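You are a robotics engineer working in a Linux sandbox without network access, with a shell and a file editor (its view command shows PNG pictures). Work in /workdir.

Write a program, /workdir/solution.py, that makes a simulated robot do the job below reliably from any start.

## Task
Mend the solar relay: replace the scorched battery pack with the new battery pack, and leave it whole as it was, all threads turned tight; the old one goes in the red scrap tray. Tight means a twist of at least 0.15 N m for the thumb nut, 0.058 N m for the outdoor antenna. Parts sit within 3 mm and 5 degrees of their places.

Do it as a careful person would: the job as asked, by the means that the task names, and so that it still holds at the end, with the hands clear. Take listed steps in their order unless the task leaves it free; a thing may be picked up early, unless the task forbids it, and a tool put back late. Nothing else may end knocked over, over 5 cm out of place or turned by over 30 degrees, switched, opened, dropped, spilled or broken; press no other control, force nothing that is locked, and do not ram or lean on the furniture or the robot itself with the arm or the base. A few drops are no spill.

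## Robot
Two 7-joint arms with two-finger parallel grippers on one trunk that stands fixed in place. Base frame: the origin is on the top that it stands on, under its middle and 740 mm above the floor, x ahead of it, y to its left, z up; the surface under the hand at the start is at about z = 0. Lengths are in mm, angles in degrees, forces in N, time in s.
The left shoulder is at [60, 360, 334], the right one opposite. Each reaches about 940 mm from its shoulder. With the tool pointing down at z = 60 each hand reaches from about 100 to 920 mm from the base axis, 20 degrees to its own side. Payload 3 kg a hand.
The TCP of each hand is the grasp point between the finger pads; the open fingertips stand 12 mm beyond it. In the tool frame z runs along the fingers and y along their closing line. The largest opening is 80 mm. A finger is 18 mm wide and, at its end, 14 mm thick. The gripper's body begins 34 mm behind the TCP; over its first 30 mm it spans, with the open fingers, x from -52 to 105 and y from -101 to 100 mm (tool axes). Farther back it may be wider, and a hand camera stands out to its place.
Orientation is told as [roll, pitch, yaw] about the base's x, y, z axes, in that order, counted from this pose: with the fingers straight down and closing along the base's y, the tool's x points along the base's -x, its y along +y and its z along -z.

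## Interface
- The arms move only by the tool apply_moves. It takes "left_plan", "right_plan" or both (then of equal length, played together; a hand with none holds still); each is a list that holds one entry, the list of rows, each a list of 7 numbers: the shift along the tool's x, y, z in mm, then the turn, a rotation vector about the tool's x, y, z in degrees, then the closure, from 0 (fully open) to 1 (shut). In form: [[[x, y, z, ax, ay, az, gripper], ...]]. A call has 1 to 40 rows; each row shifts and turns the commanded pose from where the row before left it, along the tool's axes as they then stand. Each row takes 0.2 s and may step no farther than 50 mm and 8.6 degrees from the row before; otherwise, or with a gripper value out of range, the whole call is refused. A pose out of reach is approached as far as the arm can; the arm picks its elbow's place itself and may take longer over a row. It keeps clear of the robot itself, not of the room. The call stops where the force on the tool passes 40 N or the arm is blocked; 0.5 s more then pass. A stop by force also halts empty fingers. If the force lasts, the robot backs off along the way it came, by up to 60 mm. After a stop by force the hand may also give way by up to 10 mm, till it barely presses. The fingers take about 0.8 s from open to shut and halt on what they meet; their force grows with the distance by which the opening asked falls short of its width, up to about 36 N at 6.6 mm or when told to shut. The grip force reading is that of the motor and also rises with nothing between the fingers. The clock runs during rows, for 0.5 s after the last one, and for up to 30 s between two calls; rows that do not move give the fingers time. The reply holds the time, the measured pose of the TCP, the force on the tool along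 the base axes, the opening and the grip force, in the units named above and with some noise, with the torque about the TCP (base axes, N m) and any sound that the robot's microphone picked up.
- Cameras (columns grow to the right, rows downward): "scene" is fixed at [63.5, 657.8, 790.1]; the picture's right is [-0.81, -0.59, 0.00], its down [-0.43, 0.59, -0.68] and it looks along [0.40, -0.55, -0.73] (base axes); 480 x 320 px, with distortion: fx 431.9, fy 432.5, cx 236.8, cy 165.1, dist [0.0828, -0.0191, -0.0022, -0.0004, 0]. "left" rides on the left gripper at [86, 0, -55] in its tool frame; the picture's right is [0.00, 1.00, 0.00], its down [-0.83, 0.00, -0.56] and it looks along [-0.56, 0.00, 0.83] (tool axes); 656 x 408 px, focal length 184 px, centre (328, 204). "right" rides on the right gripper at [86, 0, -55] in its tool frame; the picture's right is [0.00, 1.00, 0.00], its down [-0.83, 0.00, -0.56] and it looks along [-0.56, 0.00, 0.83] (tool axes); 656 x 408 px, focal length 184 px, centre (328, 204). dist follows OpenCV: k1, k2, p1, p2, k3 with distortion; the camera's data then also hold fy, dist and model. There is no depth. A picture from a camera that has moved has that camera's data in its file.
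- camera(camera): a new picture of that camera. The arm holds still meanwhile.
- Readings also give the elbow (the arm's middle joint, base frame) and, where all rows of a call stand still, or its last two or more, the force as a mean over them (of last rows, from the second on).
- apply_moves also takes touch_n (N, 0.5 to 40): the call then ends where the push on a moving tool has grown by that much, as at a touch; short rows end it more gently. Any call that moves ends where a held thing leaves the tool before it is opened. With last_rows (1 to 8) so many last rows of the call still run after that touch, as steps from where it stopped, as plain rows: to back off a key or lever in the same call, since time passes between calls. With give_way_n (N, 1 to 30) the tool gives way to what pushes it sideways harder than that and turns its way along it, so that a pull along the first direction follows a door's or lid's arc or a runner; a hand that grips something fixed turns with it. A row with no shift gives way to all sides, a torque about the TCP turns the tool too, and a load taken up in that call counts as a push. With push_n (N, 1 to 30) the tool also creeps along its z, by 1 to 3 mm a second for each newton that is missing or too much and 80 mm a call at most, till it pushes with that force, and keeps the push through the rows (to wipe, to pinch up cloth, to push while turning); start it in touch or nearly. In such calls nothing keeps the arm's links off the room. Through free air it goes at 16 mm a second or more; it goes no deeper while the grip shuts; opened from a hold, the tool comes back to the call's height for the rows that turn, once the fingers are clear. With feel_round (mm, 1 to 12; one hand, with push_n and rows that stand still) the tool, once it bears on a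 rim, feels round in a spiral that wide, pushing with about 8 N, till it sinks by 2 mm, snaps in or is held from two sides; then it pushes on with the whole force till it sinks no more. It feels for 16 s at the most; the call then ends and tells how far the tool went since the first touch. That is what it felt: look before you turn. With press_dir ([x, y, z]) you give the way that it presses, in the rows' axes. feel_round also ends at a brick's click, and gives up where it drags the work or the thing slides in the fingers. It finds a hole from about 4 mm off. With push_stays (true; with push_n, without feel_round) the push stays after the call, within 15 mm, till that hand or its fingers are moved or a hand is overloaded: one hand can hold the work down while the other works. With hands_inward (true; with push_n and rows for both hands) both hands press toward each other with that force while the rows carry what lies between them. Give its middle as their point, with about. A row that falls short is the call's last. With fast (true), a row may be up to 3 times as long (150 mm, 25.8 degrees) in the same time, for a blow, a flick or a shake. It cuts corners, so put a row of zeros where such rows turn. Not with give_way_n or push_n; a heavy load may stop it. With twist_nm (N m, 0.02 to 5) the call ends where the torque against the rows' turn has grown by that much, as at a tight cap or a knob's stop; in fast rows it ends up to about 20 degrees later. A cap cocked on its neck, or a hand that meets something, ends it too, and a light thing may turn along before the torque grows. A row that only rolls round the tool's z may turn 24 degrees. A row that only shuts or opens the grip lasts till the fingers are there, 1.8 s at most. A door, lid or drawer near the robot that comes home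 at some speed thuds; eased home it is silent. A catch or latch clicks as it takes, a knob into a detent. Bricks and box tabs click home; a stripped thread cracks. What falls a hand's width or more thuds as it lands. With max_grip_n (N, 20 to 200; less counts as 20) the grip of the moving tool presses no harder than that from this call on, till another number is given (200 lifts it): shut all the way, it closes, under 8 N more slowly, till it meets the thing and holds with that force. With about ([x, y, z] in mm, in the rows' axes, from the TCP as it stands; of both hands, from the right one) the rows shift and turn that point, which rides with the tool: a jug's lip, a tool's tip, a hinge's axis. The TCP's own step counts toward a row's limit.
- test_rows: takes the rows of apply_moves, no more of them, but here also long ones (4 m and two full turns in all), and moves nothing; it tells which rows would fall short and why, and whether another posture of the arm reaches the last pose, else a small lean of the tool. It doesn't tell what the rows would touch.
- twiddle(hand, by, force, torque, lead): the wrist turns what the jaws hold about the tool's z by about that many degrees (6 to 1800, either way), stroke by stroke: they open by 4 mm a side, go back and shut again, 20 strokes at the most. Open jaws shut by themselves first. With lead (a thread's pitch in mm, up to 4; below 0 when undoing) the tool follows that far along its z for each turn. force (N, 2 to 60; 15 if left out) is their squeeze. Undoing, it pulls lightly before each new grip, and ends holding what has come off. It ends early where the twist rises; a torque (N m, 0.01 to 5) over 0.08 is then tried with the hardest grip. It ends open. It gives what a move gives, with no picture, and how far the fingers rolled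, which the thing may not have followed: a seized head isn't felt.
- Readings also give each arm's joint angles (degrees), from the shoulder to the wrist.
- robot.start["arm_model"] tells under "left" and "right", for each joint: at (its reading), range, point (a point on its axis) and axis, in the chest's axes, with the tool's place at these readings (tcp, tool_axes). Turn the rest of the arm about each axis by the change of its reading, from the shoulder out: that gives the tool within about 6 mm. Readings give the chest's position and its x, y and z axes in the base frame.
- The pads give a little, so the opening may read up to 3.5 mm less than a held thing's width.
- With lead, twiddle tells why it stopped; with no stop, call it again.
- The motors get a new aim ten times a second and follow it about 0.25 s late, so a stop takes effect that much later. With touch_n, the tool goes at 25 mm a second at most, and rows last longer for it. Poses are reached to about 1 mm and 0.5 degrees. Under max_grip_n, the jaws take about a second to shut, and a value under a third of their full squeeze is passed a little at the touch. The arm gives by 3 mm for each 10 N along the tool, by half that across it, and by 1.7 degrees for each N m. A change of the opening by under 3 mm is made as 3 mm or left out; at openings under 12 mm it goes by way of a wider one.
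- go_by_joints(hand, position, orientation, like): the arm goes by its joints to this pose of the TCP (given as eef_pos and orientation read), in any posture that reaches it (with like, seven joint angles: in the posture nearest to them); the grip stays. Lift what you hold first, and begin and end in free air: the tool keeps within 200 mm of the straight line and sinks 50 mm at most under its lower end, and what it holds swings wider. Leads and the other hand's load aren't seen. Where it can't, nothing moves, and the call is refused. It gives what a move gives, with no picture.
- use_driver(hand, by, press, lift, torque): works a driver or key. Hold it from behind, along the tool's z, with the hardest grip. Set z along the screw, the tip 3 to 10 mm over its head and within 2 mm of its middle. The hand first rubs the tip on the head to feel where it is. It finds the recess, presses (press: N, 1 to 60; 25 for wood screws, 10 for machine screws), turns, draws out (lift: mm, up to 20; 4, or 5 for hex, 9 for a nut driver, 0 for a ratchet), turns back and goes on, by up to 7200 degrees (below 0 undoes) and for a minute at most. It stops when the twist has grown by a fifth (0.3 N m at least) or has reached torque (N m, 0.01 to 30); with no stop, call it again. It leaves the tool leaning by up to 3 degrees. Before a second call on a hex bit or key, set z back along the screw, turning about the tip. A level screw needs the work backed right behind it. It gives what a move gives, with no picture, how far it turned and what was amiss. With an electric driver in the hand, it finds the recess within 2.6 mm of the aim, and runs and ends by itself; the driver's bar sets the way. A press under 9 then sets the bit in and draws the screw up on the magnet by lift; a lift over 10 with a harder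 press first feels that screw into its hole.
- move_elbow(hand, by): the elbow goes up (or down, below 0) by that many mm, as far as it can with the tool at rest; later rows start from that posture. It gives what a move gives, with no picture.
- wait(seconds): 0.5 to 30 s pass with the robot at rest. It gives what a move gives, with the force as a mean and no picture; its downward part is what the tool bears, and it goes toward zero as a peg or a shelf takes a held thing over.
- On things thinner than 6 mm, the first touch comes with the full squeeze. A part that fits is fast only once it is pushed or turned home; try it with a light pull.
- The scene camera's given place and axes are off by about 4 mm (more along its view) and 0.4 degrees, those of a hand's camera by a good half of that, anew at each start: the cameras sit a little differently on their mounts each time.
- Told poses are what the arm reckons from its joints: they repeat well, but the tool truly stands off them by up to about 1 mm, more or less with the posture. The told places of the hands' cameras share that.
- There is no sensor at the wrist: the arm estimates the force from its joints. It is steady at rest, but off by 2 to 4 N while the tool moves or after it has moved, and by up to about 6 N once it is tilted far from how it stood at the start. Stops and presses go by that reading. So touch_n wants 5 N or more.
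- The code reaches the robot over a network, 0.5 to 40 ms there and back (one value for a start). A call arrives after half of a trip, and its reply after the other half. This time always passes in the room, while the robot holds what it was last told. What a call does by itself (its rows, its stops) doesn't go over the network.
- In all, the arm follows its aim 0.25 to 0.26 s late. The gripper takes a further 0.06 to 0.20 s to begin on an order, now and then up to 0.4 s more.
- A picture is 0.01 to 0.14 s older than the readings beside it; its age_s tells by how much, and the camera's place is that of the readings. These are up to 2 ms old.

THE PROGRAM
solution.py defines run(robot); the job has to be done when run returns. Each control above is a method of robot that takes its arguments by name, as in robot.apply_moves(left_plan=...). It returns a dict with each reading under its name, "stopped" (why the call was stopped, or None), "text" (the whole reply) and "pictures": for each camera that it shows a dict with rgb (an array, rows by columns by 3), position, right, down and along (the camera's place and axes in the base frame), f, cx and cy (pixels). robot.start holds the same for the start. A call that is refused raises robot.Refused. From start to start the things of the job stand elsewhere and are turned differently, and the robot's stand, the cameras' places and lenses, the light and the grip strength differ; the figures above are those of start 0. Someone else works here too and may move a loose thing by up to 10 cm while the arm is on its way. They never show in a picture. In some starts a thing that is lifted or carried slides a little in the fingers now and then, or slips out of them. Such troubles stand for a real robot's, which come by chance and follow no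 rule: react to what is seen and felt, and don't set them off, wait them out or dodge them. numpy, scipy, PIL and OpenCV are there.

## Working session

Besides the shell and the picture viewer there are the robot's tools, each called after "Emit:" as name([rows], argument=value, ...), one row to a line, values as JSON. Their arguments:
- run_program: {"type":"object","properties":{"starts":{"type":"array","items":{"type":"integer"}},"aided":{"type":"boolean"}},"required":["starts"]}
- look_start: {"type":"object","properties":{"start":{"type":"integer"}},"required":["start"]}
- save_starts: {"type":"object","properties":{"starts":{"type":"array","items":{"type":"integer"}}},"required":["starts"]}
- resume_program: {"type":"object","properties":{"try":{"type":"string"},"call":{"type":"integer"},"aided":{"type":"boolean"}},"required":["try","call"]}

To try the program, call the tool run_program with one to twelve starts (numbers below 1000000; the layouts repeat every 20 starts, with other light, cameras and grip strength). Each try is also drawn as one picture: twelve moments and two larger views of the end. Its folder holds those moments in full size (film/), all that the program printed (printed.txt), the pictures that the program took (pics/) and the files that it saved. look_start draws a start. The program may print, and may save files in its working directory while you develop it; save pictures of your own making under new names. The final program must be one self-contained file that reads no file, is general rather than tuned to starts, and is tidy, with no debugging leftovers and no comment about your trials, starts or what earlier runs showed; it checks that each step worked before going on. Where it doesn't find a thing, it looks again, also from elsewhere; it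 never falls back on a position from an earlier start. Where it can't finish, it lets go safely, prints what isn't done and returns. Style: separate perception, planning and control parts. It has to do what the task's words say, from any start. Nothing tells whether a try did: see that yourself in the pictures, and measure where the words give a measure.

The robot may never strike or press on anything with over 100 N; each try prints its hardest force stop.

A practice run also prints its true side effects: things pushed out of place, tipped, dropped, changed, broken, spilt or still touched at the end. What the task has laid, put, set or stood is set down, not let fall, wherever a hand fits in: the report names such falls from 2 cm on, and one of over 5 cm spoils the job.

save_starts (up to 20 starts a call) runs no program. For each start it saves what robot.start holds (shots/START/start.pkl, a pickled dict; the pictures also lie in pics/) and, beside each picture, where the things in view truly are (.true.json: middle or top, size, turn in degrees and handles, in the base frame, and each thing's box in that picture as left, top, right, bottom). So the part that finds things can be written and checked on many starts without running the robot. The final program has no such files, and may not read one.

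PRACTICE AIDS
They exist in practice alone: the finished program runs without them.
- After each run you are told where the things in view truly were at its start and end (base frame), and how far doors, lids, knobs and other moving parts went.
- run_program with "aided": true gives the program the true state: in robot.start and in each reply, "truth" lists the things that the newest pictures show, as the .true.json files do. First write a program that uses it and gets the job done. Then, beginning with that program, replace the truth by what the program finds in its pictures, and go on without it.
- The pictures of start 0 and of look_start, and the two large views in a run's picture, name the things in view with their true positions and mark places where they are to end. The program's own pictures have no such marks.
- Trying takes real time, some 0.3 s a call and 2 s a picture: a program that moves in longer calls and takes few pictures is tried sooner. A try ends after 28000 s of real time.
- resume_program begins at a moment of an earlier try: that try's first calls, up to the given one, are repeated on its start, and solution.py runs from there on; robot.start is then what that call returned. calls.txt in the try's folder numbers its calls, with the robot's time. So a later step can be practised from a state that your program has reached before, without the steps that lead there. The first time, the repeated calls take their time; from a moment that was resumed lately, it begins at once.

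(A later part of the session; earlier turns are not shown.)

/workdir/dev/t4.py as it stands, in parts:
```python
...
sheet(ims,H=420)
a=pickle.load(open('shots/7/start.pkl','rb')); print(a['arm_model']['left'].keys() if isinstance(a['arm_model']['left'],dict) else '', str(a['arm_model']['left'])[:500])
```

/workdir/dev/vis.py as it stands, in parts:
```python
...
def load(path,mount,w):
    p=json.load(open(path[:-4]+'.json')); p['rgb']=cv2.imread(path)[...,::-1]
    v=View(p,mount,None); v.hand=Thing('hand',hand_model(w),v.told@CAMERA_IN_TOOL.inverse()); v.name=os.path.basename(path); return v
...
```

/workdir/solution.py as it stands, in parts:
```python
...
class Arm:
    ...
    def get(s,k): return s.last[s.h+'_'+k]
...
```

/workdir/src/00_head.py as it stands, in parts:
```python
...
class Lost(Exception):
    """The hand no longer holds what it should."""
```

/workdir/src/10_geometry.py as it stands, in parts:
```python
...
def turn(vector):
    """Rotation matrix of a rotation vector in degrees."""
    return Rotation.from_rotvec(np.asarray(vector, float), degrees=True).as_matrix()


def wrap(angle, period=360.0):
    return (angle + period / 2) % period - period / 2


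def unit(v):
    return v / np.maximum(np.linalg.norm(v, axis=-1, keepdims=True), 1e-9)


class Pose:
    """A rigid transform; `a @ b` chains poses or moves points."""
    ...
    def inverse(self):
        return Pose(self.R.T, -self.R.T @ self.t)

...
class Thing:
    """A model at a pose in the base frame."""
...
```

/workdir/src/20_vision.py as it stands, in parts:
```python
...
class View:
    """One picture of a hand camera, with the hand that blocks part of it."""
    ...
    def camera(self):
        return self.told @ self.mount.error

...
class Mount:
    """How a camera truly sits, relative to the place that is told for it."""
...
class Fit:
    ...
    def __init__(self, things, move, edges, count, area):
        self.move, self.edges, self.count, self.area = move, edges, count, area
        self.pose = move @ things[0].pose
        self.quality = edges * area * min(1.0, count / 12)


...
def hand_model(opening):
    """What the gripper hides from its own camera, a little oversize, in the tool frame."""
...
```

View /workdir/pics/m.png

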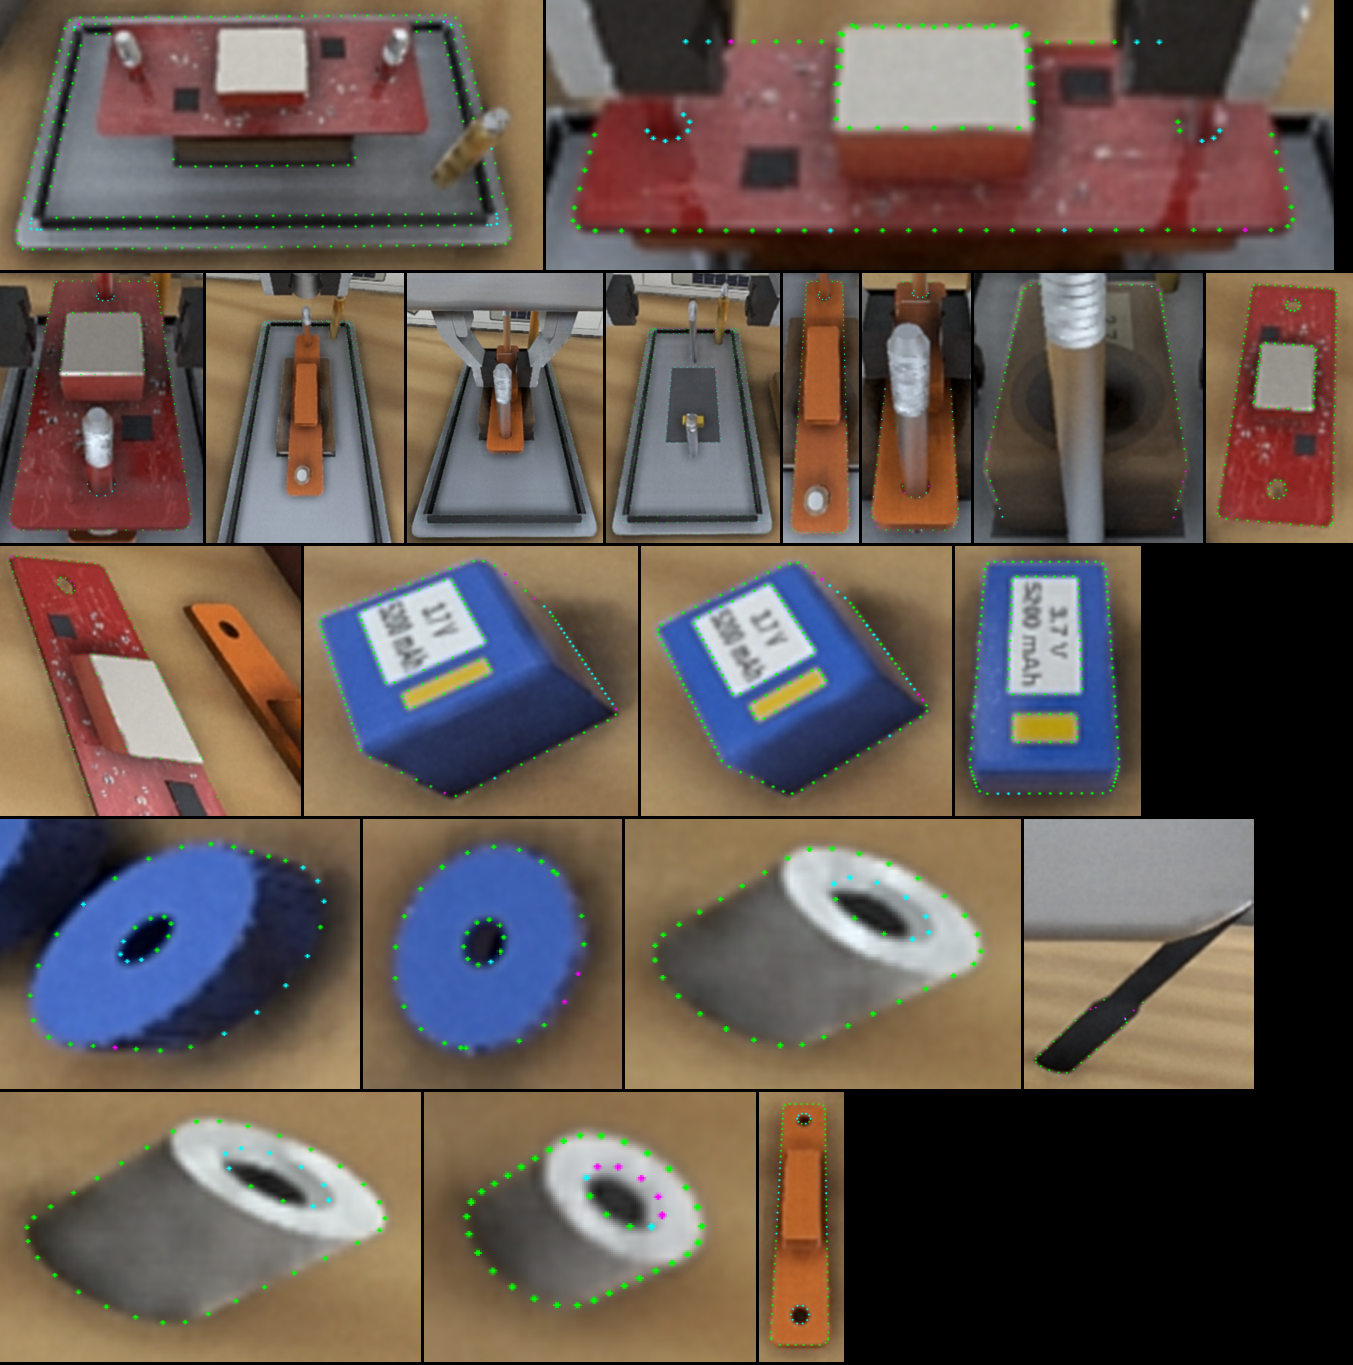

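```bash
cd /workdir && python3 - <<'EOF'
s=open('src/20_vision.py').read()
s=s.replace("""        self.move, self.edges, self.count, self.area = move, edges, count, area
        self.pose = move @ things[0].pose
""","""        self.move, self.edges, self.count, self.area = move, edges, count, area
        self.things = [thing.at(move @ thing.pose) for thing in things]
        self.pose = self.things[0].pose
""")
open('src/20_vision.py','w').write(s)
import pickle
for k in (0,7,654321):
    a=pickle.load(open(f'shots/{k}/start.pkl','rb')); print(str(a['arm_model']['right'])[:420], a['chest position'])
EOF
cat > src/40_control.py <<'EOF'
# =============================================================================
# Control
# =============================================================================

class Arm:
    """One arm. It keeps the commanded pose, to which the rows are relative."""

    def __init__(self, robot, side):
        self.robot, self.side, self.reply = robot, side, robot.start
        self.reach = Reach(side)
        self.mount = Mount()
        self.opening = self.width
        self.stance = stance_of(self.measured, self.reach.yaw_at(self.read("eef_pos"), self.read("joint angles")[6]))
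        self.commanded = self.measured

    def read(self, name):
        return self.reply[f"{self.side}_{name}"]

    @property
    def measured(self):
        R = Rotation.from_euler("xyz", self.read("orientation"), degrees=True).as_matrix()
        return Pose(R @ DOWN, self.read("eef_pos"))

    @property
    def width(self):
        return self.read("grip_width")

    def look(self):
        picture = self.robot.camera(camera=self.side)["pictures"][self.side]
        return View(picture, self.mount, Thing("hand", hand_model(self.width), self.measured))

    def _row(self, stance):
        goal, R = tool_pose(stance), self.commanded.R
        shift = np.round(R.T @ (goal.t - self.commanded.t), 1)
        spin = np.round(Rotation.from_matrix(R.T @ goal.R).as_rotvec(degrees=True), 2)
        self.commanded, self.stance = self.commanded @ Pose(turn(spin), shift), np.array(stance, float)
        return [*map(float, shift), *map(float, spin), float(np.clip(1 - self.opening / 80, 0, 1))]

    def _resume(self, stances):
        """After a stop, take up the commanded pose where the arm has got to."""
        if "row's line" in (self.reply["stopped"] or ""):
            way = unit(stances[-1][:3] - stances[0][:3])
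            self.stance = np.r_[stances[0][:3] + way * ((self.measured.t - stances[0][:3]) @ way), stances[-1][3:]]
        else:
            guesses = [stance_of(self.measured, stance[3]) for stance in stances]
            joint = self.read("joint angles")[6]
            self.stance = min(guesses, key=lambda s: abs(s[3] - self.reach.yaw_at(s, joint)))
        self.commanded = tool_pose(self.stance)

    def play(self, stances, **guards):
        """Pass through the stances, one row each. True if a stop ended the move early."""
        for first in range(0, len(stances), 40):
            part = [self.stance] + list(stances[first:first + 40])
            rows = [self._row(stance) for stance in part[1:]]
            self.reply = self.robot.apply_moves(**{f"{self.side}_plan": [rows]}, **guards)
            if self.reply["stopped"]:
                self._resume(part)
                if "left the tool" in self.reply["stopped"]:
                    raise Lost()
                return True
        return False

    def move(self, goal, step=40.0, still=0, **guards):
        """Go straight to a stance."""
        return self.play(between(self.stance, goal, step) + [goal] * still, **guards)

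    def move_z(self, z, step=40.0, still=0, **guards):
        return self.move(changed(self.stance, z=z), step, still, **guards)

    def grip(self, opening, force=200):
        self.opening = opening
        self.play([self.stance], max_grip_n=force)

    def roll(self, angle, pitch=0.0, rows_first=0, **guards):
        """Turn about the tool's axis, clockwise from above, sinking by `pitch` a turn."""
        goal = changed(self.stance, z=self.stance[2] - pitch * angle / 360, yaw=self.stance[3] - angle)
        steps = np.linspace(self.stance, goal, math.ceil(abs(angle) / 23) + 1)
        return self.play([self.stance] * rows_first + list(steps[1:]), **guards)


EOF
cat > src/30_planning.py <<'EOF'
# =============================================================================
# Planning
# =============================================================================
# A stance is a pose of the tool as (x, y, z, yaw, lean about its x, lean about its y).
# Its yaw is not wrapped: it tells how far the wrist is wound.

DOWN = np.diag([-1.0, 1.0, -1.0])


def upright(x, y, z, yaw):
    return np.array([x, y, z, yaw, 0.0, 0.0])


def changed(stance, z=None, yaw=None):
    return np.r_[stance[:2], stance[2] if z is None else z, stance[3] if yaw is None else yaw, stance[4:]]


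def tool_pose(stance):
    return Pose(turn([0, 0, stance[3]]) @ DOWN @ turn([stance[4], stance[5], 0]), stance[:3])


def stance_of(pose, near_yaw):
    down = -pose.R[2]
    axis = np.cross(down, (0, 0, 1))
    lean = unit(axis) * math.degrees(math.atan2(np.linalg.norm(axis), down[2]))
    yaw = Pose(pose.R @ turn(lean).T @ DOWN).yaw
    return np.r_[pose.t, near_yaw + wrap(yaw - near_yaw), lean[:2]]


def between(start, goal, step):
    """Stances from start to goal, close enough for one row each."""
    gap = np.asarray(goal) - start
    n = max(1, math.ceil(np.linalg.norm(gap[:3]) / step), math.ceil(np.linalg.norm(gap[3:]) / 8.2))
    return list(np.linspace(start, goal, n + 1)[1:])


class Reach:
    """Where one arm works well with the tool pointing down."""

    NEAR, FAR = 320, 770
    WRIST = (-190, 100)

    def __init__(self, side):
        self.sign = 1 if side == "left" else -1
        self.shoulder = np.array([60.0, 360.0 * self.sign])
        self.rest = upright(280, 670 * self.sign, 380, 50 * self.sign)

    def distance(self, place):
        return np.linalg.norm(np.asarray(place)[..., :2] - self.shoulder, axis=-1)

    def bearing(self, place):
        way = np.asarray(place)[..., :2] - self.shoulder
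        return np.degrees(np.arctan2(way[..., 1], way[..., 0]))

    def yaw_at(self, place, wrist):
        return self.bearing(place) + self.sign * wrist

    def wrist_for(self, place, yaw):
        """The wrist angle for a yaw, wound to lie nearest to the middle of its range."""
        middle = sum(self.WRIST) / 2
        return middle + wrap(self.sign * (yaw - self.bearing(place)) - middle)


EOF
cat > dev/wrap.py <<'EOF'


# ---- development only ----
import pickle as _pk, time as _tm
_LOG = open('log.txt', 'w')
def log(*a):
    print(*[np.round(x, 1).tolist() if isinstance(x, np.ndarray) else round(float(x), 2) if isinstance(x, (float, np.floating)) else x for x in a], file=_LOG); _LOG.flush()
class _Proxy:
    def __init__(s, r):
        s.r = r; s.start = r.start; s.Refused = r.Refused; s.n = 0; s.last = r.start; s.truth = r.start.get('truth', []); s.pics = []
    def __getattr__(s, name):
        f = getattr(s.r, name)
        def call(**k):
            rep = f(**k); s.n += 1
            if 'truth' in rep: s.truth = rep['truth']
            if name == 'camera':
                h = k['camera']; p = rep['pictures'][h]
                s.pics.append(dict(n=s.n, side=h, position=list(p['position']), truth=rep.get('truth'), pos=s.last.get(h+'_eef_pos'), ori=s.last.get(h+'_orientation'), w=s.last.get(h+'_grip_width')))
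                _pk.dump(s.pics, open('pics.pkl', 'wb')); log(f'#{s.n} pic {h}')
            elif name != 'test_rows':
                s.last = rep
                h = k.get('hand') or ('left' if 'left_plan' in k else 'right' if 'right_plan' in k else getattr(s, 'h', 'right')); s.h = h
                ex = [x[:200].replace("the force on the tool changed by as much as was asked; the commanded pose now lies on the row's line, as far along as the tool got", 'TOUCH') for x in rep['text'].split('\n') if not x.startswith(('clock', 'left_', 'right_', 'chest', 'left joints', 'right joints'))]
                log(f'#{s.n}', name[:2], h[0], rep['clock'], *rep[h+'_eef_pos'], '|', *rep[h+'_orientation'], 'F', *rep.get(h+'_mean force', rep[h+'_contact_force']), 'T', rep[h+'_wrist_torque'][2], 'w', rep[h+'_grip_width'], 'J', round(rep[h+'_joint angles'][6]), *[f'{a[:5]}={b}' for a, b in k.items() if 'plan' not in a and a != 'hand'], *ex)
            return rep
        return call
_run = run
def run(robot):
    global PROXY
    PROXY = _Proxy(robot)
    _run(PROXY)
EOF
cat > dev/s1.py <<'EOF'
def run(robot):
    L,R=Arm(robot,'left'),Arm(robot,'right')
    for a in (L,R): a.move_z(max(360,a.stance[2]))
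    L.move(L.reach.rest)
    for st in ((400,-120,340,-55),(400,0,340,0),(400,150,340,80),(330,0,340,190)):
        R.move(upright(*st),still=1); v=R.look(); log('K',R.measured.inverse()@v.told.t)
    t=[t for t in PROXY.truth if t['name']=='relay base'][0]; c=t['centre']
    if L.reach.distance(c)>R.reach.distance(c):
        R.move(changed(R.stance,yaw=0)); R.move(R.reach.rest); a=L; a.move(upright(420,200,340,0)); a.move(upright(c[0],c[1],340,a.reach.yaw_at(c,0)))
    else: a=R; a.move(upright(c[0],c[1],340,a.reach.yaw_at(c,-180)))
    for w,z in ((-180,300),(-90,200),(0,300),(90,200)):
        a.move(upright(c[0],c[1],z,a.reach.yaw_at(c,w)),still=1); v=a.look(); log('K',a.measured.inverse()@v.told.t)
EOF
cat src/00* src/10* src/15* src/20* src/22* src/30* src/40* dev/s1.py dev/wrap.py > solution.py
```

```text
{'at': [19.07, -8.34, 4.92, 123.06, 0.89, 65.26, 23.63], 'range': [[-164.0, 164.0], [-99.0, 99.0], [-164.0, 164.0], [6.0, 174.0], [-164.0, 164.0], [-33.0, 179.0], [-209.0, 119.0]], 'point': [[60.0, -360.0, 0.0], [60.0, -360.0, 0.0], [16.7, -375.0, 312.7], [91.2, -341.7, 324.6], [442.0, -187.2, 238.8], [442.0, -187.2, 238.8], [522.6, -151.9, 131.8]], 'axis': [[0.0, 0.0, 1.0], [-0.3267, 0.9451, 0.0], [-0.1371, -0.0474, [0.1, 0.1, 334.0]
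{'at': [-15.36, -17.61, 0.53, 142.24, 0.25, 55.35, -14.91], 'range': [[-164.0, 164.0], [-99.0, 99.0], [-164.0, 164.0], [6.0, 174.0], [-164.0, 164.0], [-33.0, 179.0], [-209.0, 119.0]], 'point': [[60.0, -360.0, 0.0], [60.0, -360.0, 0.0], [-32.2, -334.7, 301.2], [43.8, -354.8, 326.2], [394.4, -448.2, 175.9], [394.4, -448.2, 175.9], [479.5, -470.9, 68.9]], 'axis': [[0.0, 0.0, 1.0], [0.2649, 0.9643, 0.0], [-0.2918, 0.0802 [0.2, 0.0, 333.9]
{'at': [18.63, 23.99, 6.55, 93.01, -2.98, 63.18, 25.9], 'range': [[-164.0, 164.0], [-99.0, 99.0], [-164.0, 164.0], [6.0, 174.0], [-164.0, 164.0], [-33.0, 179.0], [-209.0, 119.0]], 'point': [[60.0, -360.0, 0.0], [60.0, -360.0, 0.0], [181.7, -319.0, 288.7], [249.7, -286.1, 255.4], [593.1, -123.7, 155.7], [593.1, -123.7, 155.7], [672.2, -85.2, 48.7]], 'axis': [[0.0, 0.0, 1.0], [-0.3194, 0.9476, 0.0], [0.3852, 0.1298, 0. [0.2, -0.1, 334.1]
```

Emit:
run_program(starts=[1,3,5,7,8,9,10,12,16,19], aided=true)

```text
start 1: the program ran to its end; ended at 28 s after 20 calls; force stops 0; side effects: none; picture: runs/021_start1/film.png
truly, at the start (base frame, mm): relay base middle [227.0, 111.0, 38.0], turned -117.0 degrees; solar cover middle [227.0, 111.0, 47.0], turned -117.0 degrees; new battery pack middle [385.0, 22.0, 10.0], turned -90.0 degrees; thumb nut middle [247.0, 150.0, 75.0], turned -117.0 degrees; thumb nut middle [207.0, 71.0, 75.0], turned -117.0 degrees; outdoor antenna middle [282.0, 161.0, 115.0], turned -117.0 degrees; red scrap tray top [351.0, -181.0, 4.0], turned -125.0 degrees; leaflet middle [623.0, 146.0, 133.0], turned -81.0 degrees; red scrap tray middle [351.0, -181.0, 12.0], turned -125.0 degrees
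truly, at the end (base frame, mm): relay base middle [227.0, 111.0, 38.0], turned -117.0 degrees; solar cover middle [227.0, 111.0, 47.0], turned -117.0 degrees; new battery pack middle [385.0, 22.0, 10.0], turned -90.0 degrees; thumb nut middle [247.0, 150.0, 75.0], turned -117.0 degrees; thumb nut middle [207.0, 71.0, 75.0], turned -117.0 degrees; outdoor antenna middle [282.0, 161.0, 115.0], turned -117.0 degrees; red scrap tray top [351.0, -181.0, 4.0], turned -125.0 degrees; red scrap tray middle [351.0, -181.0, 12.0], turned -125.0 degrees; leaflet middle [623.0, 146.0, 133.0], turned -81.0 degrees

start 3: the program ran to its end; ended at 27 s after 20 calls; force stops 0; side effects: none; picture: runs/021_start3/film.png
truly, at the start (base frame, mm): relay base middle [186.0, 128.0, 38.0], turned -72.0 degrees; solar cover middle [186.0, 128.0, 47.0], turned -72.0 degrees; new battery pack middle [329.0, 118.0, 10.0], turned -13.0 degrees; thumb nut middle [173.0, 170.0, 75.0], turned -72.0 degrees; thumb nut middle [199.0, 86.0, 75.0], turned -72.0 degrees; outdoor antenna middle [189.0, 202.0, 115.0], turned -72.0 degrees; red scrap tray top [320.0, -94.0, 4.0], turned -58.0 degrees; leaflet middle [576.0, 55.0, 133.0], turned -91.0 degrees; red scrap tray middle [320.0, -94.0, 12.0], turned -58.0 degrees
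truly, at the end (base frame, mm): relay base middle [186.0, 128.0, 38.0], turned -72.0 degrees; solar cover middle [186.0, 128.0, 47.0], turned -72.0 degrees; new battery pack middle [329.0, 118.0, 10.0], turned -13.0 degrees; thumb nut middle [173.0, 170.0, 75.0], turned -72.0 degrees; thumb nut middle [199.0, 86.0, 75.0], turned -72.0 degrees; outdoor antenna middle [189.0, 202.0, 115.0], turned -72.0 degrees; red scrap tray top [320.0, -94.0, 4.0], turned -58.0 degrees; red scrap tray middle [320.0, -94.0, 12.0], turned -58.0 degrees; leaflet middle [576.0, 55.0, 133.0], turned -91.0 degrees

start 5: the program ran to its end; ended at 26 s after 20 calls; force stops 0; side effects: none; picture: runs/021_start5/film.png
truly, at the start (base frame, mm): relay base middle [333.0, 184.0, 38.0], turned -135.0 degrees; solar cover middle [333.0, 184.0, 47.0], turned -135.0 degrees; new battery pack middle [520.0, 317.0, 10.0], turned 76.0 degrees; thumb nut middle [364.0, 215.0, 75.0], turned -135.0 degrees; thumb nut middle [302.0, 153.0, 75.0], turned -135.0 degrees; outdoor antenna middle [401.0, 215.0, 115.0], turned -135.0 degrees; leaflet middle [629.0, -72.0, 133.0], turned -96.0 degrees; red scrap tray middle [332.0, -108.0, 12.0], turned -65.0 degrees
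truly, at the end (base frame, mm): relay base middle [333.0, 184.0, 38.0], turned -135.0 degrees; solar cover middle [333.0, 184.0, 47.0], turned -135.0 degrees; new battery pack middle [520.0, 317.0, 10.0], turned 76.0 degrees; thumb nut middle [364.0, 215.0, 75.0], turned -135.0 degrees; thumb nut middle [302.0, 153.0, 75.0], turned -135.0 degrees; outdoor antenna middle [401.0, 215.0, 115.0], turned -135.0 degrees; red scrap tray top [332.0, -108.0, 4.0], turned -65.0 degrees; red scrap tray middle [332.0, -108.0, 12.0], turned -65.0 degrees; leaflet middle [629.0, -72.0, 133.0], turned -96.0 degrees

start 7: the program ran to its end; ended at 46 s after 23 calls; force stops 0; side effects: none; picture: runs/021_start7/film.png
truly, at the start (base frame, mm): relay base middle [262.0, -135.0, 38.0], turned -112.0 degrees; solar cover middle [262.0, -135.0, 47.0], turned -112.0 degrees; new battery pack middle [338.0, 163.0, 10.0], turned 31.0 degrees; thumb nut middle [279.0, -94.0, 75.0], turned -112.0 degrees; thumb nut middle [246.0, -176.0, 75.0], turned -112.0 degrees; outdoor antenna middle [312.0, -80.0, 115.0], turned -112.0 degrees; red scrap tray top [227.0, -377.0, 4.0], turned -103.0 degrees; leaflet middle [559.0, -13.0, 133.0], turned -90.0 degrees; red scrap tray middle [227.0, -377.0, 12.0], turned -103.0 degrees
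truly, at the end (base frame, mm): relay base middle [262.0, -135.0, 38.0], turned -112.0 degrees; solar cover middle [262.0, -135.0, 47.0], turned -112.0 degrees; new battery pack middle [338.0, 163.0, 10.0], turned 31.0 degrees; thumb nut middle [279.0, -94.0, 75.0], turned -112.0 degrees; thumb nut middle [246.0, -176.0, 75.0], turned -112.0 degrees; outdoor antenna middle [312.0, -80.0, 115.0], turned -112.0 degrees; red scrap tray top [227.0, -377.0, 4.0], turned -103.0 degrees; red scrap tray middle [227.0, -377.0, 12.0], turned -103.0 degrees; leaflet middle [559.0, -13.0, 133.0], turned -90.0 degrees

start 8: the program ran to its end; ended at 26 s after 20 calls; force stops 0; side effects: none; picture: runs/021_start8/film.png
truly, at the start (base frame, mm): relay base middle [386.0, 166.0, 38.0], turned -85.0 degrees; solar cover middle [386.0, 166.0, 47.0], turned -85.0 degrees; new battery pack middle [303.0, 365.0, 10.0], turned 140.0 degrees; thumb nut middle [382.0, 210.0, 75.0], turned -85.0 degrees; thumb nut middle [389.0, 122.0, 75.0], turned -85.0 degrees; outdoor antenna middle [406.0, 238.0, 115.0], turned -85.0 degrees; red scrap tray top [362.0, -110.0, 4.0], turned -106.0 degrees; leaflet middle [597.0, 183.0, 133.0], turned -80.0 degrees; red scrap tray middle [362.0, -110.0, 12.0], turned -106.0 degrees
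truly, at the end (base frame, mm): relay base middle [386.0, 166.0, 38.0], turned -85.0 degrees; solar cover middle [386.0, 166.0, 47.0], turned -85.0 degrees; new battery pack middle [303.0, 365.0, 10.0], turned 140.0 degrees; thumb nut middle [382.0, 210.0, 75.0], turned -85.0 degrees; thumb nut middle [389.0, 122.0, 75.0], turned -85.0 degrees; outdoor antenna middle [406.0, 238.0, 115.0], turned -85.0 degrees; red scrap tray top [362.0, -110.0, 4.0], turned -106.0 degrees; leaflet middle [597.0, 183.0, 133.0], turned -80.0 degrees; red scrap tray middle [362.0, -110.0, 12.0], turned -106.0 degrees

start 9: the program ran to its end; ended at 46 s after 23 calls; force stops 0; side effects: none; picture: runs/021_start9/film.png
truly, at the start (base frame, mm): relay base middle [209.0, -123.0, 38.0], turned -123.0 degrees; solar cover middle [209.0, -123.0, 47.0], turned -123.0 degrees; new battery pack middle [197.0, 105.0, 10.0], turned 70.0 degrees; thumb nut middle [233.0, -86.0, 75.0], turned -123.0 degrees; thumb nut middle [185.0, -160.0, 75.0], turned -123.0 degrees; outdoor antenna middle [269.0, -78.0, 115.0], turned -123.0 degrees; red scrap tray top [378.0, -341.0, 4.0], turned -84.0 degrees; leaflet middle [588.0, 48.0, 133.0], turned -90.0 degrees; red scrap tray middle [378.0, -341.0, 12.0], turned -84.0 degrees
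truly, at the end (base frame, mm): relay base middle [209.0, -123.0, 38.0], turned -123.0 degrees; solar cover middle [209.0, -123.0, 47.0], turned -123.0 degrees; new battery pack middle [197.0, 105.0, 10.0], turned 70.0 degrees; thumb nut middle [233.0, -86.0, 75.0], turned -123.0 degrees; thumb nut middle [185.0, -160.0, 75.0], turned -123.0 degrees; outdoor antenna middle [269.0, -78.0, 115.0], turned -123.0 degrees; red scrap tray top [378.0, -341.0, 4.0], turned -84.0 degrees; red scrap tray middle [378.0, -341.0, 12.0], turned -84.0 degrees; leaflet middle [588.0, 48.0, 133.0], turned -90.0 degrees

start 10: the program ran to its end; ended at 47 s after 23 calls; force stops 0; side effects: none; picture: runs/021_start10/film.png
truly, at the start (base frame, mm): relay base middle [390.0, -62.0, 38.0], turned -175.0 degrees; solar cover middle [390.0, -62.0, 47.0], turned -175.0 degrees; new battery pack middle [344.0, 131.0, 10.0], turned -9.0 degrees; thumb nut middle [434.0, -59.0, 75.0], turned -175.0 degrees; thumb nut middle [346.0, -66.0, 75.0], turned -175.0 degrees; outdoor antenna middle [462.0, -83.0, 115.0], turned -175.0 degrees; red scrap tray top [408.0, -223.0, 4.0], turned -117.0 degrees; leaflet middle [649.0, 16.0, 133.0], turned -81.0 degrees; red scrap tray middle [408.0, -223.0, 12.0], turned -117.0 degrees
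truly, at the end (base frame, mm): relay base middle [390.0, -62.0, 38.0], turned -175.0 degrees; solar cover middle [390.0, -62.0, 47.0], turned -175.0 degrees; new battery pack middle [344.0, 131.0, 10.0], turned -9.0 degrees; thumb nut middle [434.0, -59.0, 75.0], turned -175.0 degrees; thumb nut middle [346.0, -66.0, 75.0], turned -175.0 degrees; outdoor antenna middle [462.0, -83.0, 115.0], turned -175.0 degrees; red scrap tray top [408.0, -223.0, 4.0], turned -117.0 degrees; red scrap tray middle [408.0, -223.0, 12.0], turned -117.0 degrees; leaflet middle [649.0, 16.0, 133.0], turned -81.0 degrees

start 12: the program ran to its end; ended at 27 s after 20 calls; force stops 0; side effects: none; picture: runs/021_start12/film.png
truly, at the start (base frame, mm): relay base middle [280.0, 54.0, 38.0], turned -122.0 degrees; solar cover middle [280.0, 54.0, 47.0], turned -122.0 degrees; new battery pack middle [361.0, 225.0, 10.0], turned 145.0 degrees; thumb nut middle [304.0, 91.0, 75.0], turned -122.0 degrees; thumb nut middle [257.0, 17.0, 75.0], turned -122.0 degrees; outdoor antenna middle [339.0, 99.0, 115.0], turned -122.0 degrees; red scrap tray top [445.0, -264.0, 4.0], turned -105.0 degrees; leaflet middle [549.0, 72.0, 133.0], turned -95.0 degrees; red scrap tray middle [445.0, -264.0, 12.0], turned -105.0 degrees
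truly, at the end (base frame, mm): relay base middle [280.0, 54.0, 38.0], turned -122.0 degrees; solar cover middle [280.0, 54.0, 47.0], turned -122.0 degrees; new battery pack middle [361.0, 225.0, 10.0], turned 145.0 degrees; thumb nut middle [304.0, 91.0, 75.0], turned -122.0 degrees; thumb nut middle [257.0, 17.0, 75.0], turned -122.0 degrees; outdoor antenna middle [339.0, 99.0, 115.0], turned -122.0 degrees; red scrap tray top [445.0, -264.0, 4.0], turned -105.0 degrees; leaflet middle [549.0, 72.0, 133.0], turned -95.0 degrees; red scrap tray middle [445.0, -264.0, 12.0], turned -105.0 degrees

start 16: the program ran to its end; ended at 46 s after 23 calls; force stops 0; side effects: none; picture: runs/021_start16/film.png
truly, at the start (base frame, mm): relay base middle [380.0, -44.0, 38.0], turned -36.0 degrees; solar cover middle [380.0, -44.0, 47.0], turned -36.0 degrees; new battery pack middle [400.0, 130.0, 10.0], turned -150.0 degrees; thumb nut middle [344.0, -18.0, 75.0], turned -36.0 degrees; thumb nut middle [416.0, -70.0, 75.0], turned -36.0 degrees; outdoor antenna middle [338.0, 18.0, 115.0], turned -36.0 degrees; red scrap tray top [387.0, -317.0, 4.0], turned -94.0 degrees; leaflet middle [609.0, 32.0, 133.0], turned -87.0 degrees; red scrap tray middle [387.0, -317.0, 12.0], turned -94.0 degrees
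truly, at the end (base frame, mm): relay base middle [380.0, -44.0, 38.0], turned -36.0 degrees; solar cover middle [380.0, -44.0, 47.0], turned -36.0 degrees; new battery pack middle [400.0, 130.0, 10.0], turned -150.0 degrees; thumb nut middle [344.0, -18.0, 75.0], turned -36.0 degrees; thumb nut middle [416.0, -70.0, 75.0], turned -36.0 degrees; outdoor antenna middle [338.0, 18.0, 115.0], turned -36.0 degrees; red scrap tray top [387.0, -317.0, 4.0], turned -94.0 degrees; leaflet middle [609.0, 32.0, 133.0], turned -87.0 degrees; red scrap tray middle [387.0, -317.0, 12.0], turned -94.0 degrees

start 19: the program ran to its end; ended at 46 s after 23 calls; force stops 0; side effects: none; picture: runs/021_start19/film.png
truly, at the start (base frame, mm): relay base middle [284.0, -34.0, 38.0], turned -114.0 degrees; solar cover middle [284.0, -34.0, 47.0], turned -114.0 degrees; thumb nut middle [302.0, 6.0, 75.0], turned -114.0 degrees; thumb nut middle [267.0, -74.0, 75.0], turned -114.0 degrees; outdoor antenna middle [337.0, 20.0, 115.0], turned -114.0 degrees; red scrap tray top [480.0, -237.0, 4.0], turned -120.0 degrees; leaflet middle [559.0, 94.0, 133.0], turned -96.0 degrees; red scrap tray middle [480.0, -237.0, 12.0], turned -120.0 degrees
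truly, at the end (base frame, mm): relay base middle [284.0, -34.0, 38.0], turned -114.0 degrees; solar cover middle [284.0, -34.0, 47.0], turned -114.0 degrees; new battery pack middle [147.0, 80.0, 10.0], turned -9.0 degrees; thumb nut middle [302.0, 6.0, 75.0], turned -114.0 degrees; thumb nut middle [267.0, -74.0, 75.0], turned -114.0 degrees; outdoor antenna middle [337.0, 20.0, 115.0], turned -114.0 degrees; red scrap tray top [480.0, -237.0, 4.0], turned -120.0 degrees; leaflet middle [559.0, 94.0, 133.0], turned -96.0 degrees; red scrap tray middle [480.0, -237.0, 12.0], turned -120.0 degrees
```

```bash
cd /workdir && ls && ls src dev runs && wc -l src/* && cat src/00_head.py src/10_geometry.py src/15_models.py
```

```text
dev
pics
runs
shots
solution.py
src
start0
dev:
base.py
common.py
e1.py
e10.py
e11.py
e12.py
e13.py
e14.py
e15.py
e16.py
e2.py
e3.py
e4.py
e5.py
e6.py
e7.py
e8.py
e9.py
lg.py
mont.py
refine.py
s1.py
shapes.py
t1.py
t2.py
t3.py
t4.py
vis.py
wrap.py

runs:
002_start0
003_start0
004_start0
005_start0
006_start0
007_start0
008_start0
009_start0
010_start0
011_start0
012_start0
013_start0
014_start0
014_start100
014_start11
014_start14
014_start20
014_start31
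014_start34
014_start40
014_start51
014_start54
014_start60
014_start80
015_start0
016_start0
017_start0
018_start0
019_start0
019_start21
019_start42
021_start1
021_start10
021_start12
021_start16
021_start19
021_start3
021_start5
021_start7
021_start8
021_start9

src:
00_head.py
10_geometry.py
15_models.py
20_vision.py
22_search.py
30_planning.py
40_control.py
   26 src/00_head.py
  157 src/10_geometry.py
   34 src/15_models.py
  245 src/20_vision.py
  125 src/22_search.py
   63 src/30_planning.py
   80 src/40_control.py
  730 total
"""Mend the solar relay: open it, swap the battery pack and close it again.

The program has five parts:
  geometry    rigid poses and solid models of the things on the table
  perception  finds those models in the pictures of the hand cameras
  planning    chooses arms, grips, carrying heights and places to lay parts
  control     turns goals into rows for one arm
  job         the steps of the repair, each checked before the next
Lengths are in mm, angles in degrees, forces in N.
"""
import math

import cv2
import numpy as np
from scipy.spatial import ConvexHull
from scipy.spatial.transform import Rotation


class Trouble(Exception):
    """A step has failed in a way that trying again will not mend."""


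class Lost(Exception):
    """The hand no longer holds what it should."""


# =============================================================================
# Geometry
# =============================================================================

def turn(vector):
    """Rotation matrix of a rotation vector in degrees."""
    return Rotation.from_rotvec(np.asarray(vector, float), degrees=True).as_matrix()


def wrap(angle, period=360.0):
    return (angle + period / 2) % period - period / 2


def unit(v):
    return v / np.maximum(np.linalg.norm(v, axis=-1, keepdims=True), 1e-9)


class Pose:
    """A rigid transform; `a @ b` chains poses or moves points."""

    def __init__(self, R=None, t=(0, 0, 0)):
        self.R = np.eye(3) if R is None else R
        self.t = np.array(t, float)

    @staticmethod
    def flat(x, y, z=0.0, yaw=0.0):
        return Pose(turn([0, 0, yaw]), (x, y, z))

    def __matmul__(self, other):
        if isinstance(other, Pose):
            return Pose(self.R @ other.R, self.R @ other.t + self.t)
        return np.asarray(other, float) @ self.R.T + self.t

    def inverse(self):
        return Pose(self.R.T, -self.R.T @ self.t)

    def shifted(self, x=0.0, y=0.0, z=0.0):
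        return Pose(self.R, self.t + (x, y, z))

    @property
    def yaw(self):
        return math.degrees(math.atan2(self.R[1, 0], self.R[0, 0]))

    @property
    def tilt(self):
        return math.degrees(math.acos(np.clip(self.R[2, 2], -1, 1)))


(WOOD, GREY, DARK, BLUE, NAVY, RED, ORANGE, BROWN, YELLOW, ANY, HAND) = range(11)


def ring(radius, z, x=0.0, y=0.0, n=20):
    a = np.arange(n) * 2 * np.pi / n
    return np.c_[x + radius * np.cos(a), y + radius * np.sin(a), np.full(n, float(z))]


def rect(lx, ly, z, x=0.0, y=0.0, cut=0.0):
    """A level rectangle, anticlockwise, with its corners cut off by `cut`."""
    a, b = lx / 2, ly / 2
    half = [(a, cut - b), (a, b - cut), (a - cut, b), (cut - a, b)] if cut else [(a, -b), (a, b)]
    return np.array([(x + s * p, y + s * q, z) for s in (1, -1) for p, q in half], float)


def along_edge(a, b, spacing):
    n = max(1, round(float(np.linalg.norm(b - a)) / spacing))
    return a + np.outer((np.arange(n) + 0.5) / n, b - a)


class Solid:
    """A convex body lofted through level outlines. Marks are patches on its top."""

    def __init__(self, colour, *outlines, marks=(), traced=True):
        self.colour, self.outlines, self.marks, self.traced = colour, outlines, marks, traced
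        self.corners = np.vstack(outlines)
        self.centre = self.corners.mean(0)
        self.radius = np.linalg.norm(self.corners - self.centre, axis=1).max()
        n = len(outlines[0])
        self.faces = [outlines[0][::-1], outlines[-1]]
        for low, high in zip(outlines, outlines[1:]):
            self.faces += [np.array([low[i], low[(i + 1) % n], high[(i + 1) % n], high[i]]) for i in range(n)]
        self.normals = unit(np.array([np.cross(f[2] - f[0], f[1] - f[-1]) * -1 for f in self.faces]))
        self.offsets = np.array([f[0] @ m for f, m in zip(self.faces, self.normals)])

    def edges(self):
        """Each edge as its two ends and the normals of the faces that meet there."""
        n, levels, normals = len(self.outlines[0]), len(self.outlines), self.normals
        for k, outline in enumerate(self.outlines):
            for i in range(n):
                below = normals[0] if k == 0 else normals[2 + (k - 1) * n + i]
                above = normals[1] if k == levels - 1 else normals[2 + k * n + i]
                yield outline[i], outline[(i + 1) % n], below, above
                if k < levels - 1:
                    yield outline[i], self.outlines[k + 1][i], above, normals[2 + k * n + (i - 1) % n]
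        for _, outline in self.marks:
            for a, b in zip(outline, np.roll(outline, -1, 0)):
                yield a, b, normals[1], -normals[1]

    def colour_at(self, points, on_top):
        colours = np.full(len(points), self.colour)
        for colour, outline in self.marks:
            sides = np.roll(outline, -1, 0) - outline
            gap = points[:, None, :2] - outline[:, :2]
            inside = (sides[:, 0] * gap[..., 1] - sides[:, 1] * gap[..., 0] >= 0).all(1)
            colours[inside & on_top] = colour
        return colours

    def hit(self, origin, rays):
        """Where rays enter the body: distance (inf for a miss) and face."""
        slope = rays @ self.normals.T
        slope[np.abs(slope) < 1e-9] = 1e-9
        reach = (self.offsets - self.normals @ origin) / slope
        entering = np.where(slope < 0, reach, -np.inf)
        near, far = entering.max(1), np.where(slope > 0, reach, np.inf).min(1)
        return np.where((near < far) & (near > 0), near, np.inf), entering.argmax(1)


class Model:
    """Solids that form one rigid part. Its origin is the middle of its underside."""

    def __init__(self, solids, spacing=4.0, period=360.0):
        self.solids, self.period = solids, period
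        self.colour = solids[0].colour
        self.corners = np.vstack([s.corners for s in solids])
        self.centre = (self.corners.min(0) + self.corners.max(0)) / 2
        self.radius = np.linalg.norm(self.corners - self.centre, axis=1).max()
        self.height = self.corners[:, 2].max()
        rows = [(p, unit(b - a), n1, n2) for s in solids if s.traced for a, b, n1, n2 in s.edges()
                for p in along_edge(a, b, spacing)]
        self.points, self.tangents, self.left, self.right = np.array(rows).reshape(-1, 4, 3).transpose(1, 0, 2)


class Thing:
    """A model at a pose in the base frame."""

    def __init__(self, name, model, pose):
        self.name, self.model, self.pose = name, model, pose

    def at(self, pose):
        return Thing(self.name, self.model, pose)

    @property
    def centre(self):
        return self.pose @ self.model.centre


def box(colour, lx, ly, z0, z1, x=0.0, y=0.0, cut=0.0, bevel=0.0, **options):
    outlines = [rect(lx, ly, z0, x, y, cut), rect(lx, ly, z1 - bevel, x, y, cut)]
    if bevel:
        outlines.append(rect(lx - 2 * bevel, ly - 2 * bevel, z1, x, y, cut))
    return Solid(colour, *outlines, **options)


def rod(colour, profile, x=0.0, y=0.0, n=20, **options):
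    """A round body from (radius, height) pairs."""
    return Solid(colour, *[ring(r, z, x, y, n) for r, z in profile], **options)


STUDS = ((44, 0), (-44, 0))
POST = (-70, 26)
STUD_TOP = 76

BASE = Model(
    [box(GREY, 183, 99.1, 5, 10, cut=3, bevel=0.7, marks=[(ANY, rect(72, 41.6, 10))])]
    + [box(DARK, 164, 3.3, 10, 13.2, y=side * 41.85) for side in (1, -1)]
    + [box(DARK, 3.3, 80, 10, 13.2, x=side * 83.85) for side in (1, -1)]
    + [rod(ANY, [(3, 10), (3, STUD_TOP)], x, y, 8, traced=False) for x, y in STUDS]
    + [rod(ANY, [(4, 10), (4, STUD_TOP)], *POST, 8, traced=False)], 6)
COVER = Model(
    [box(GREY, 179.3, 95.3, 0, 57, cut=2,
         marks=[(NAVY, rect(124.6, 17.3, 57, 10, side * 35)) for side in (1, -1)]
         + [(DARK, ring(3.3, 57, x, y, 10)) for x, y in STUDS] + [(DARK, ring(3.9, 57, *POST, 10))]),
     box(GREY, 14, 44, 57, 75, traced=False)], 6)
NUT = Model([rod(BLUE, [(12.7, 5), (12.7, 16)], marks=[(DARK, ring(3, 16, n=10))]),
             rod(BLUE, [(7, 0), (7, 5)])], 3, period=0)
ANTENNA = Model([rod(DARK, [(5.3, 20), (4.8, 92), (2.8, 95)], n=12),
                 rod(DARK, [(7.1, 0), (7.1, 20)], n=12)], 3, period=0)
SLEEVE = Model([rod(GREY, [(8, 0), (8, 14)], marks=[(DARK, ring(4, 14, n=10))])], 2.5, period=0)
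CLAMP = Model([box(ORANGE, 107, 19.7, 0, 4, cut=1.5, marks=[(ANY, ring(3.4, 4, x, y, 10)) for x, y in STUDS]),
               box(ORANGE, 40, 13, 4, 15, bevel=1)], 3, period=180)
BOARD = Model([box(RED, 111.6, 43.7, 0, 1.5, cut=1.5, marks=[(ANY, ring(3.7, 1.5, x, y, 10)) for x, y in STUDS]),
               box(RED, 30.7, 24.9, 1.5, 12, marks=[(GREY, rect(29.7, 23.9, 12))])], 4, period=180)
NEW_PACK = Model([box(BLUE, 67.6, 37.8, 0, 20, cut=1.5, bevel=1.8,
                      marks=[(GREY, rect(39.9, 20, 20, -6.6)), (YELLOW, rect(7.8, 16.6, 20, 23))])], 3)
OLD_PACK = Model([box(BROWN, 67.6, 37.8, 0, 20, cut=1.5, bevel=1.8)], 3, period=180)
TRAY_FLOOR = 4
TRAY = Model([box(RED, 140, 100, 0, TRAY_FLOOR)]
             + [box(RED, 140, 5, TRAY_FLOOR, 24, y=side * 47.5) for side in (1, -1)]
             + [box(RED, 5, 90, TRAY_FLOOR, 24, x=side * 67.5) for side in (1, -1)], 6, period=180)
LEAFLET = Model([Solid(GREY, rect(420, 170, 0, y=-11), rect(420, 2, 265, y=39))], 14)
```

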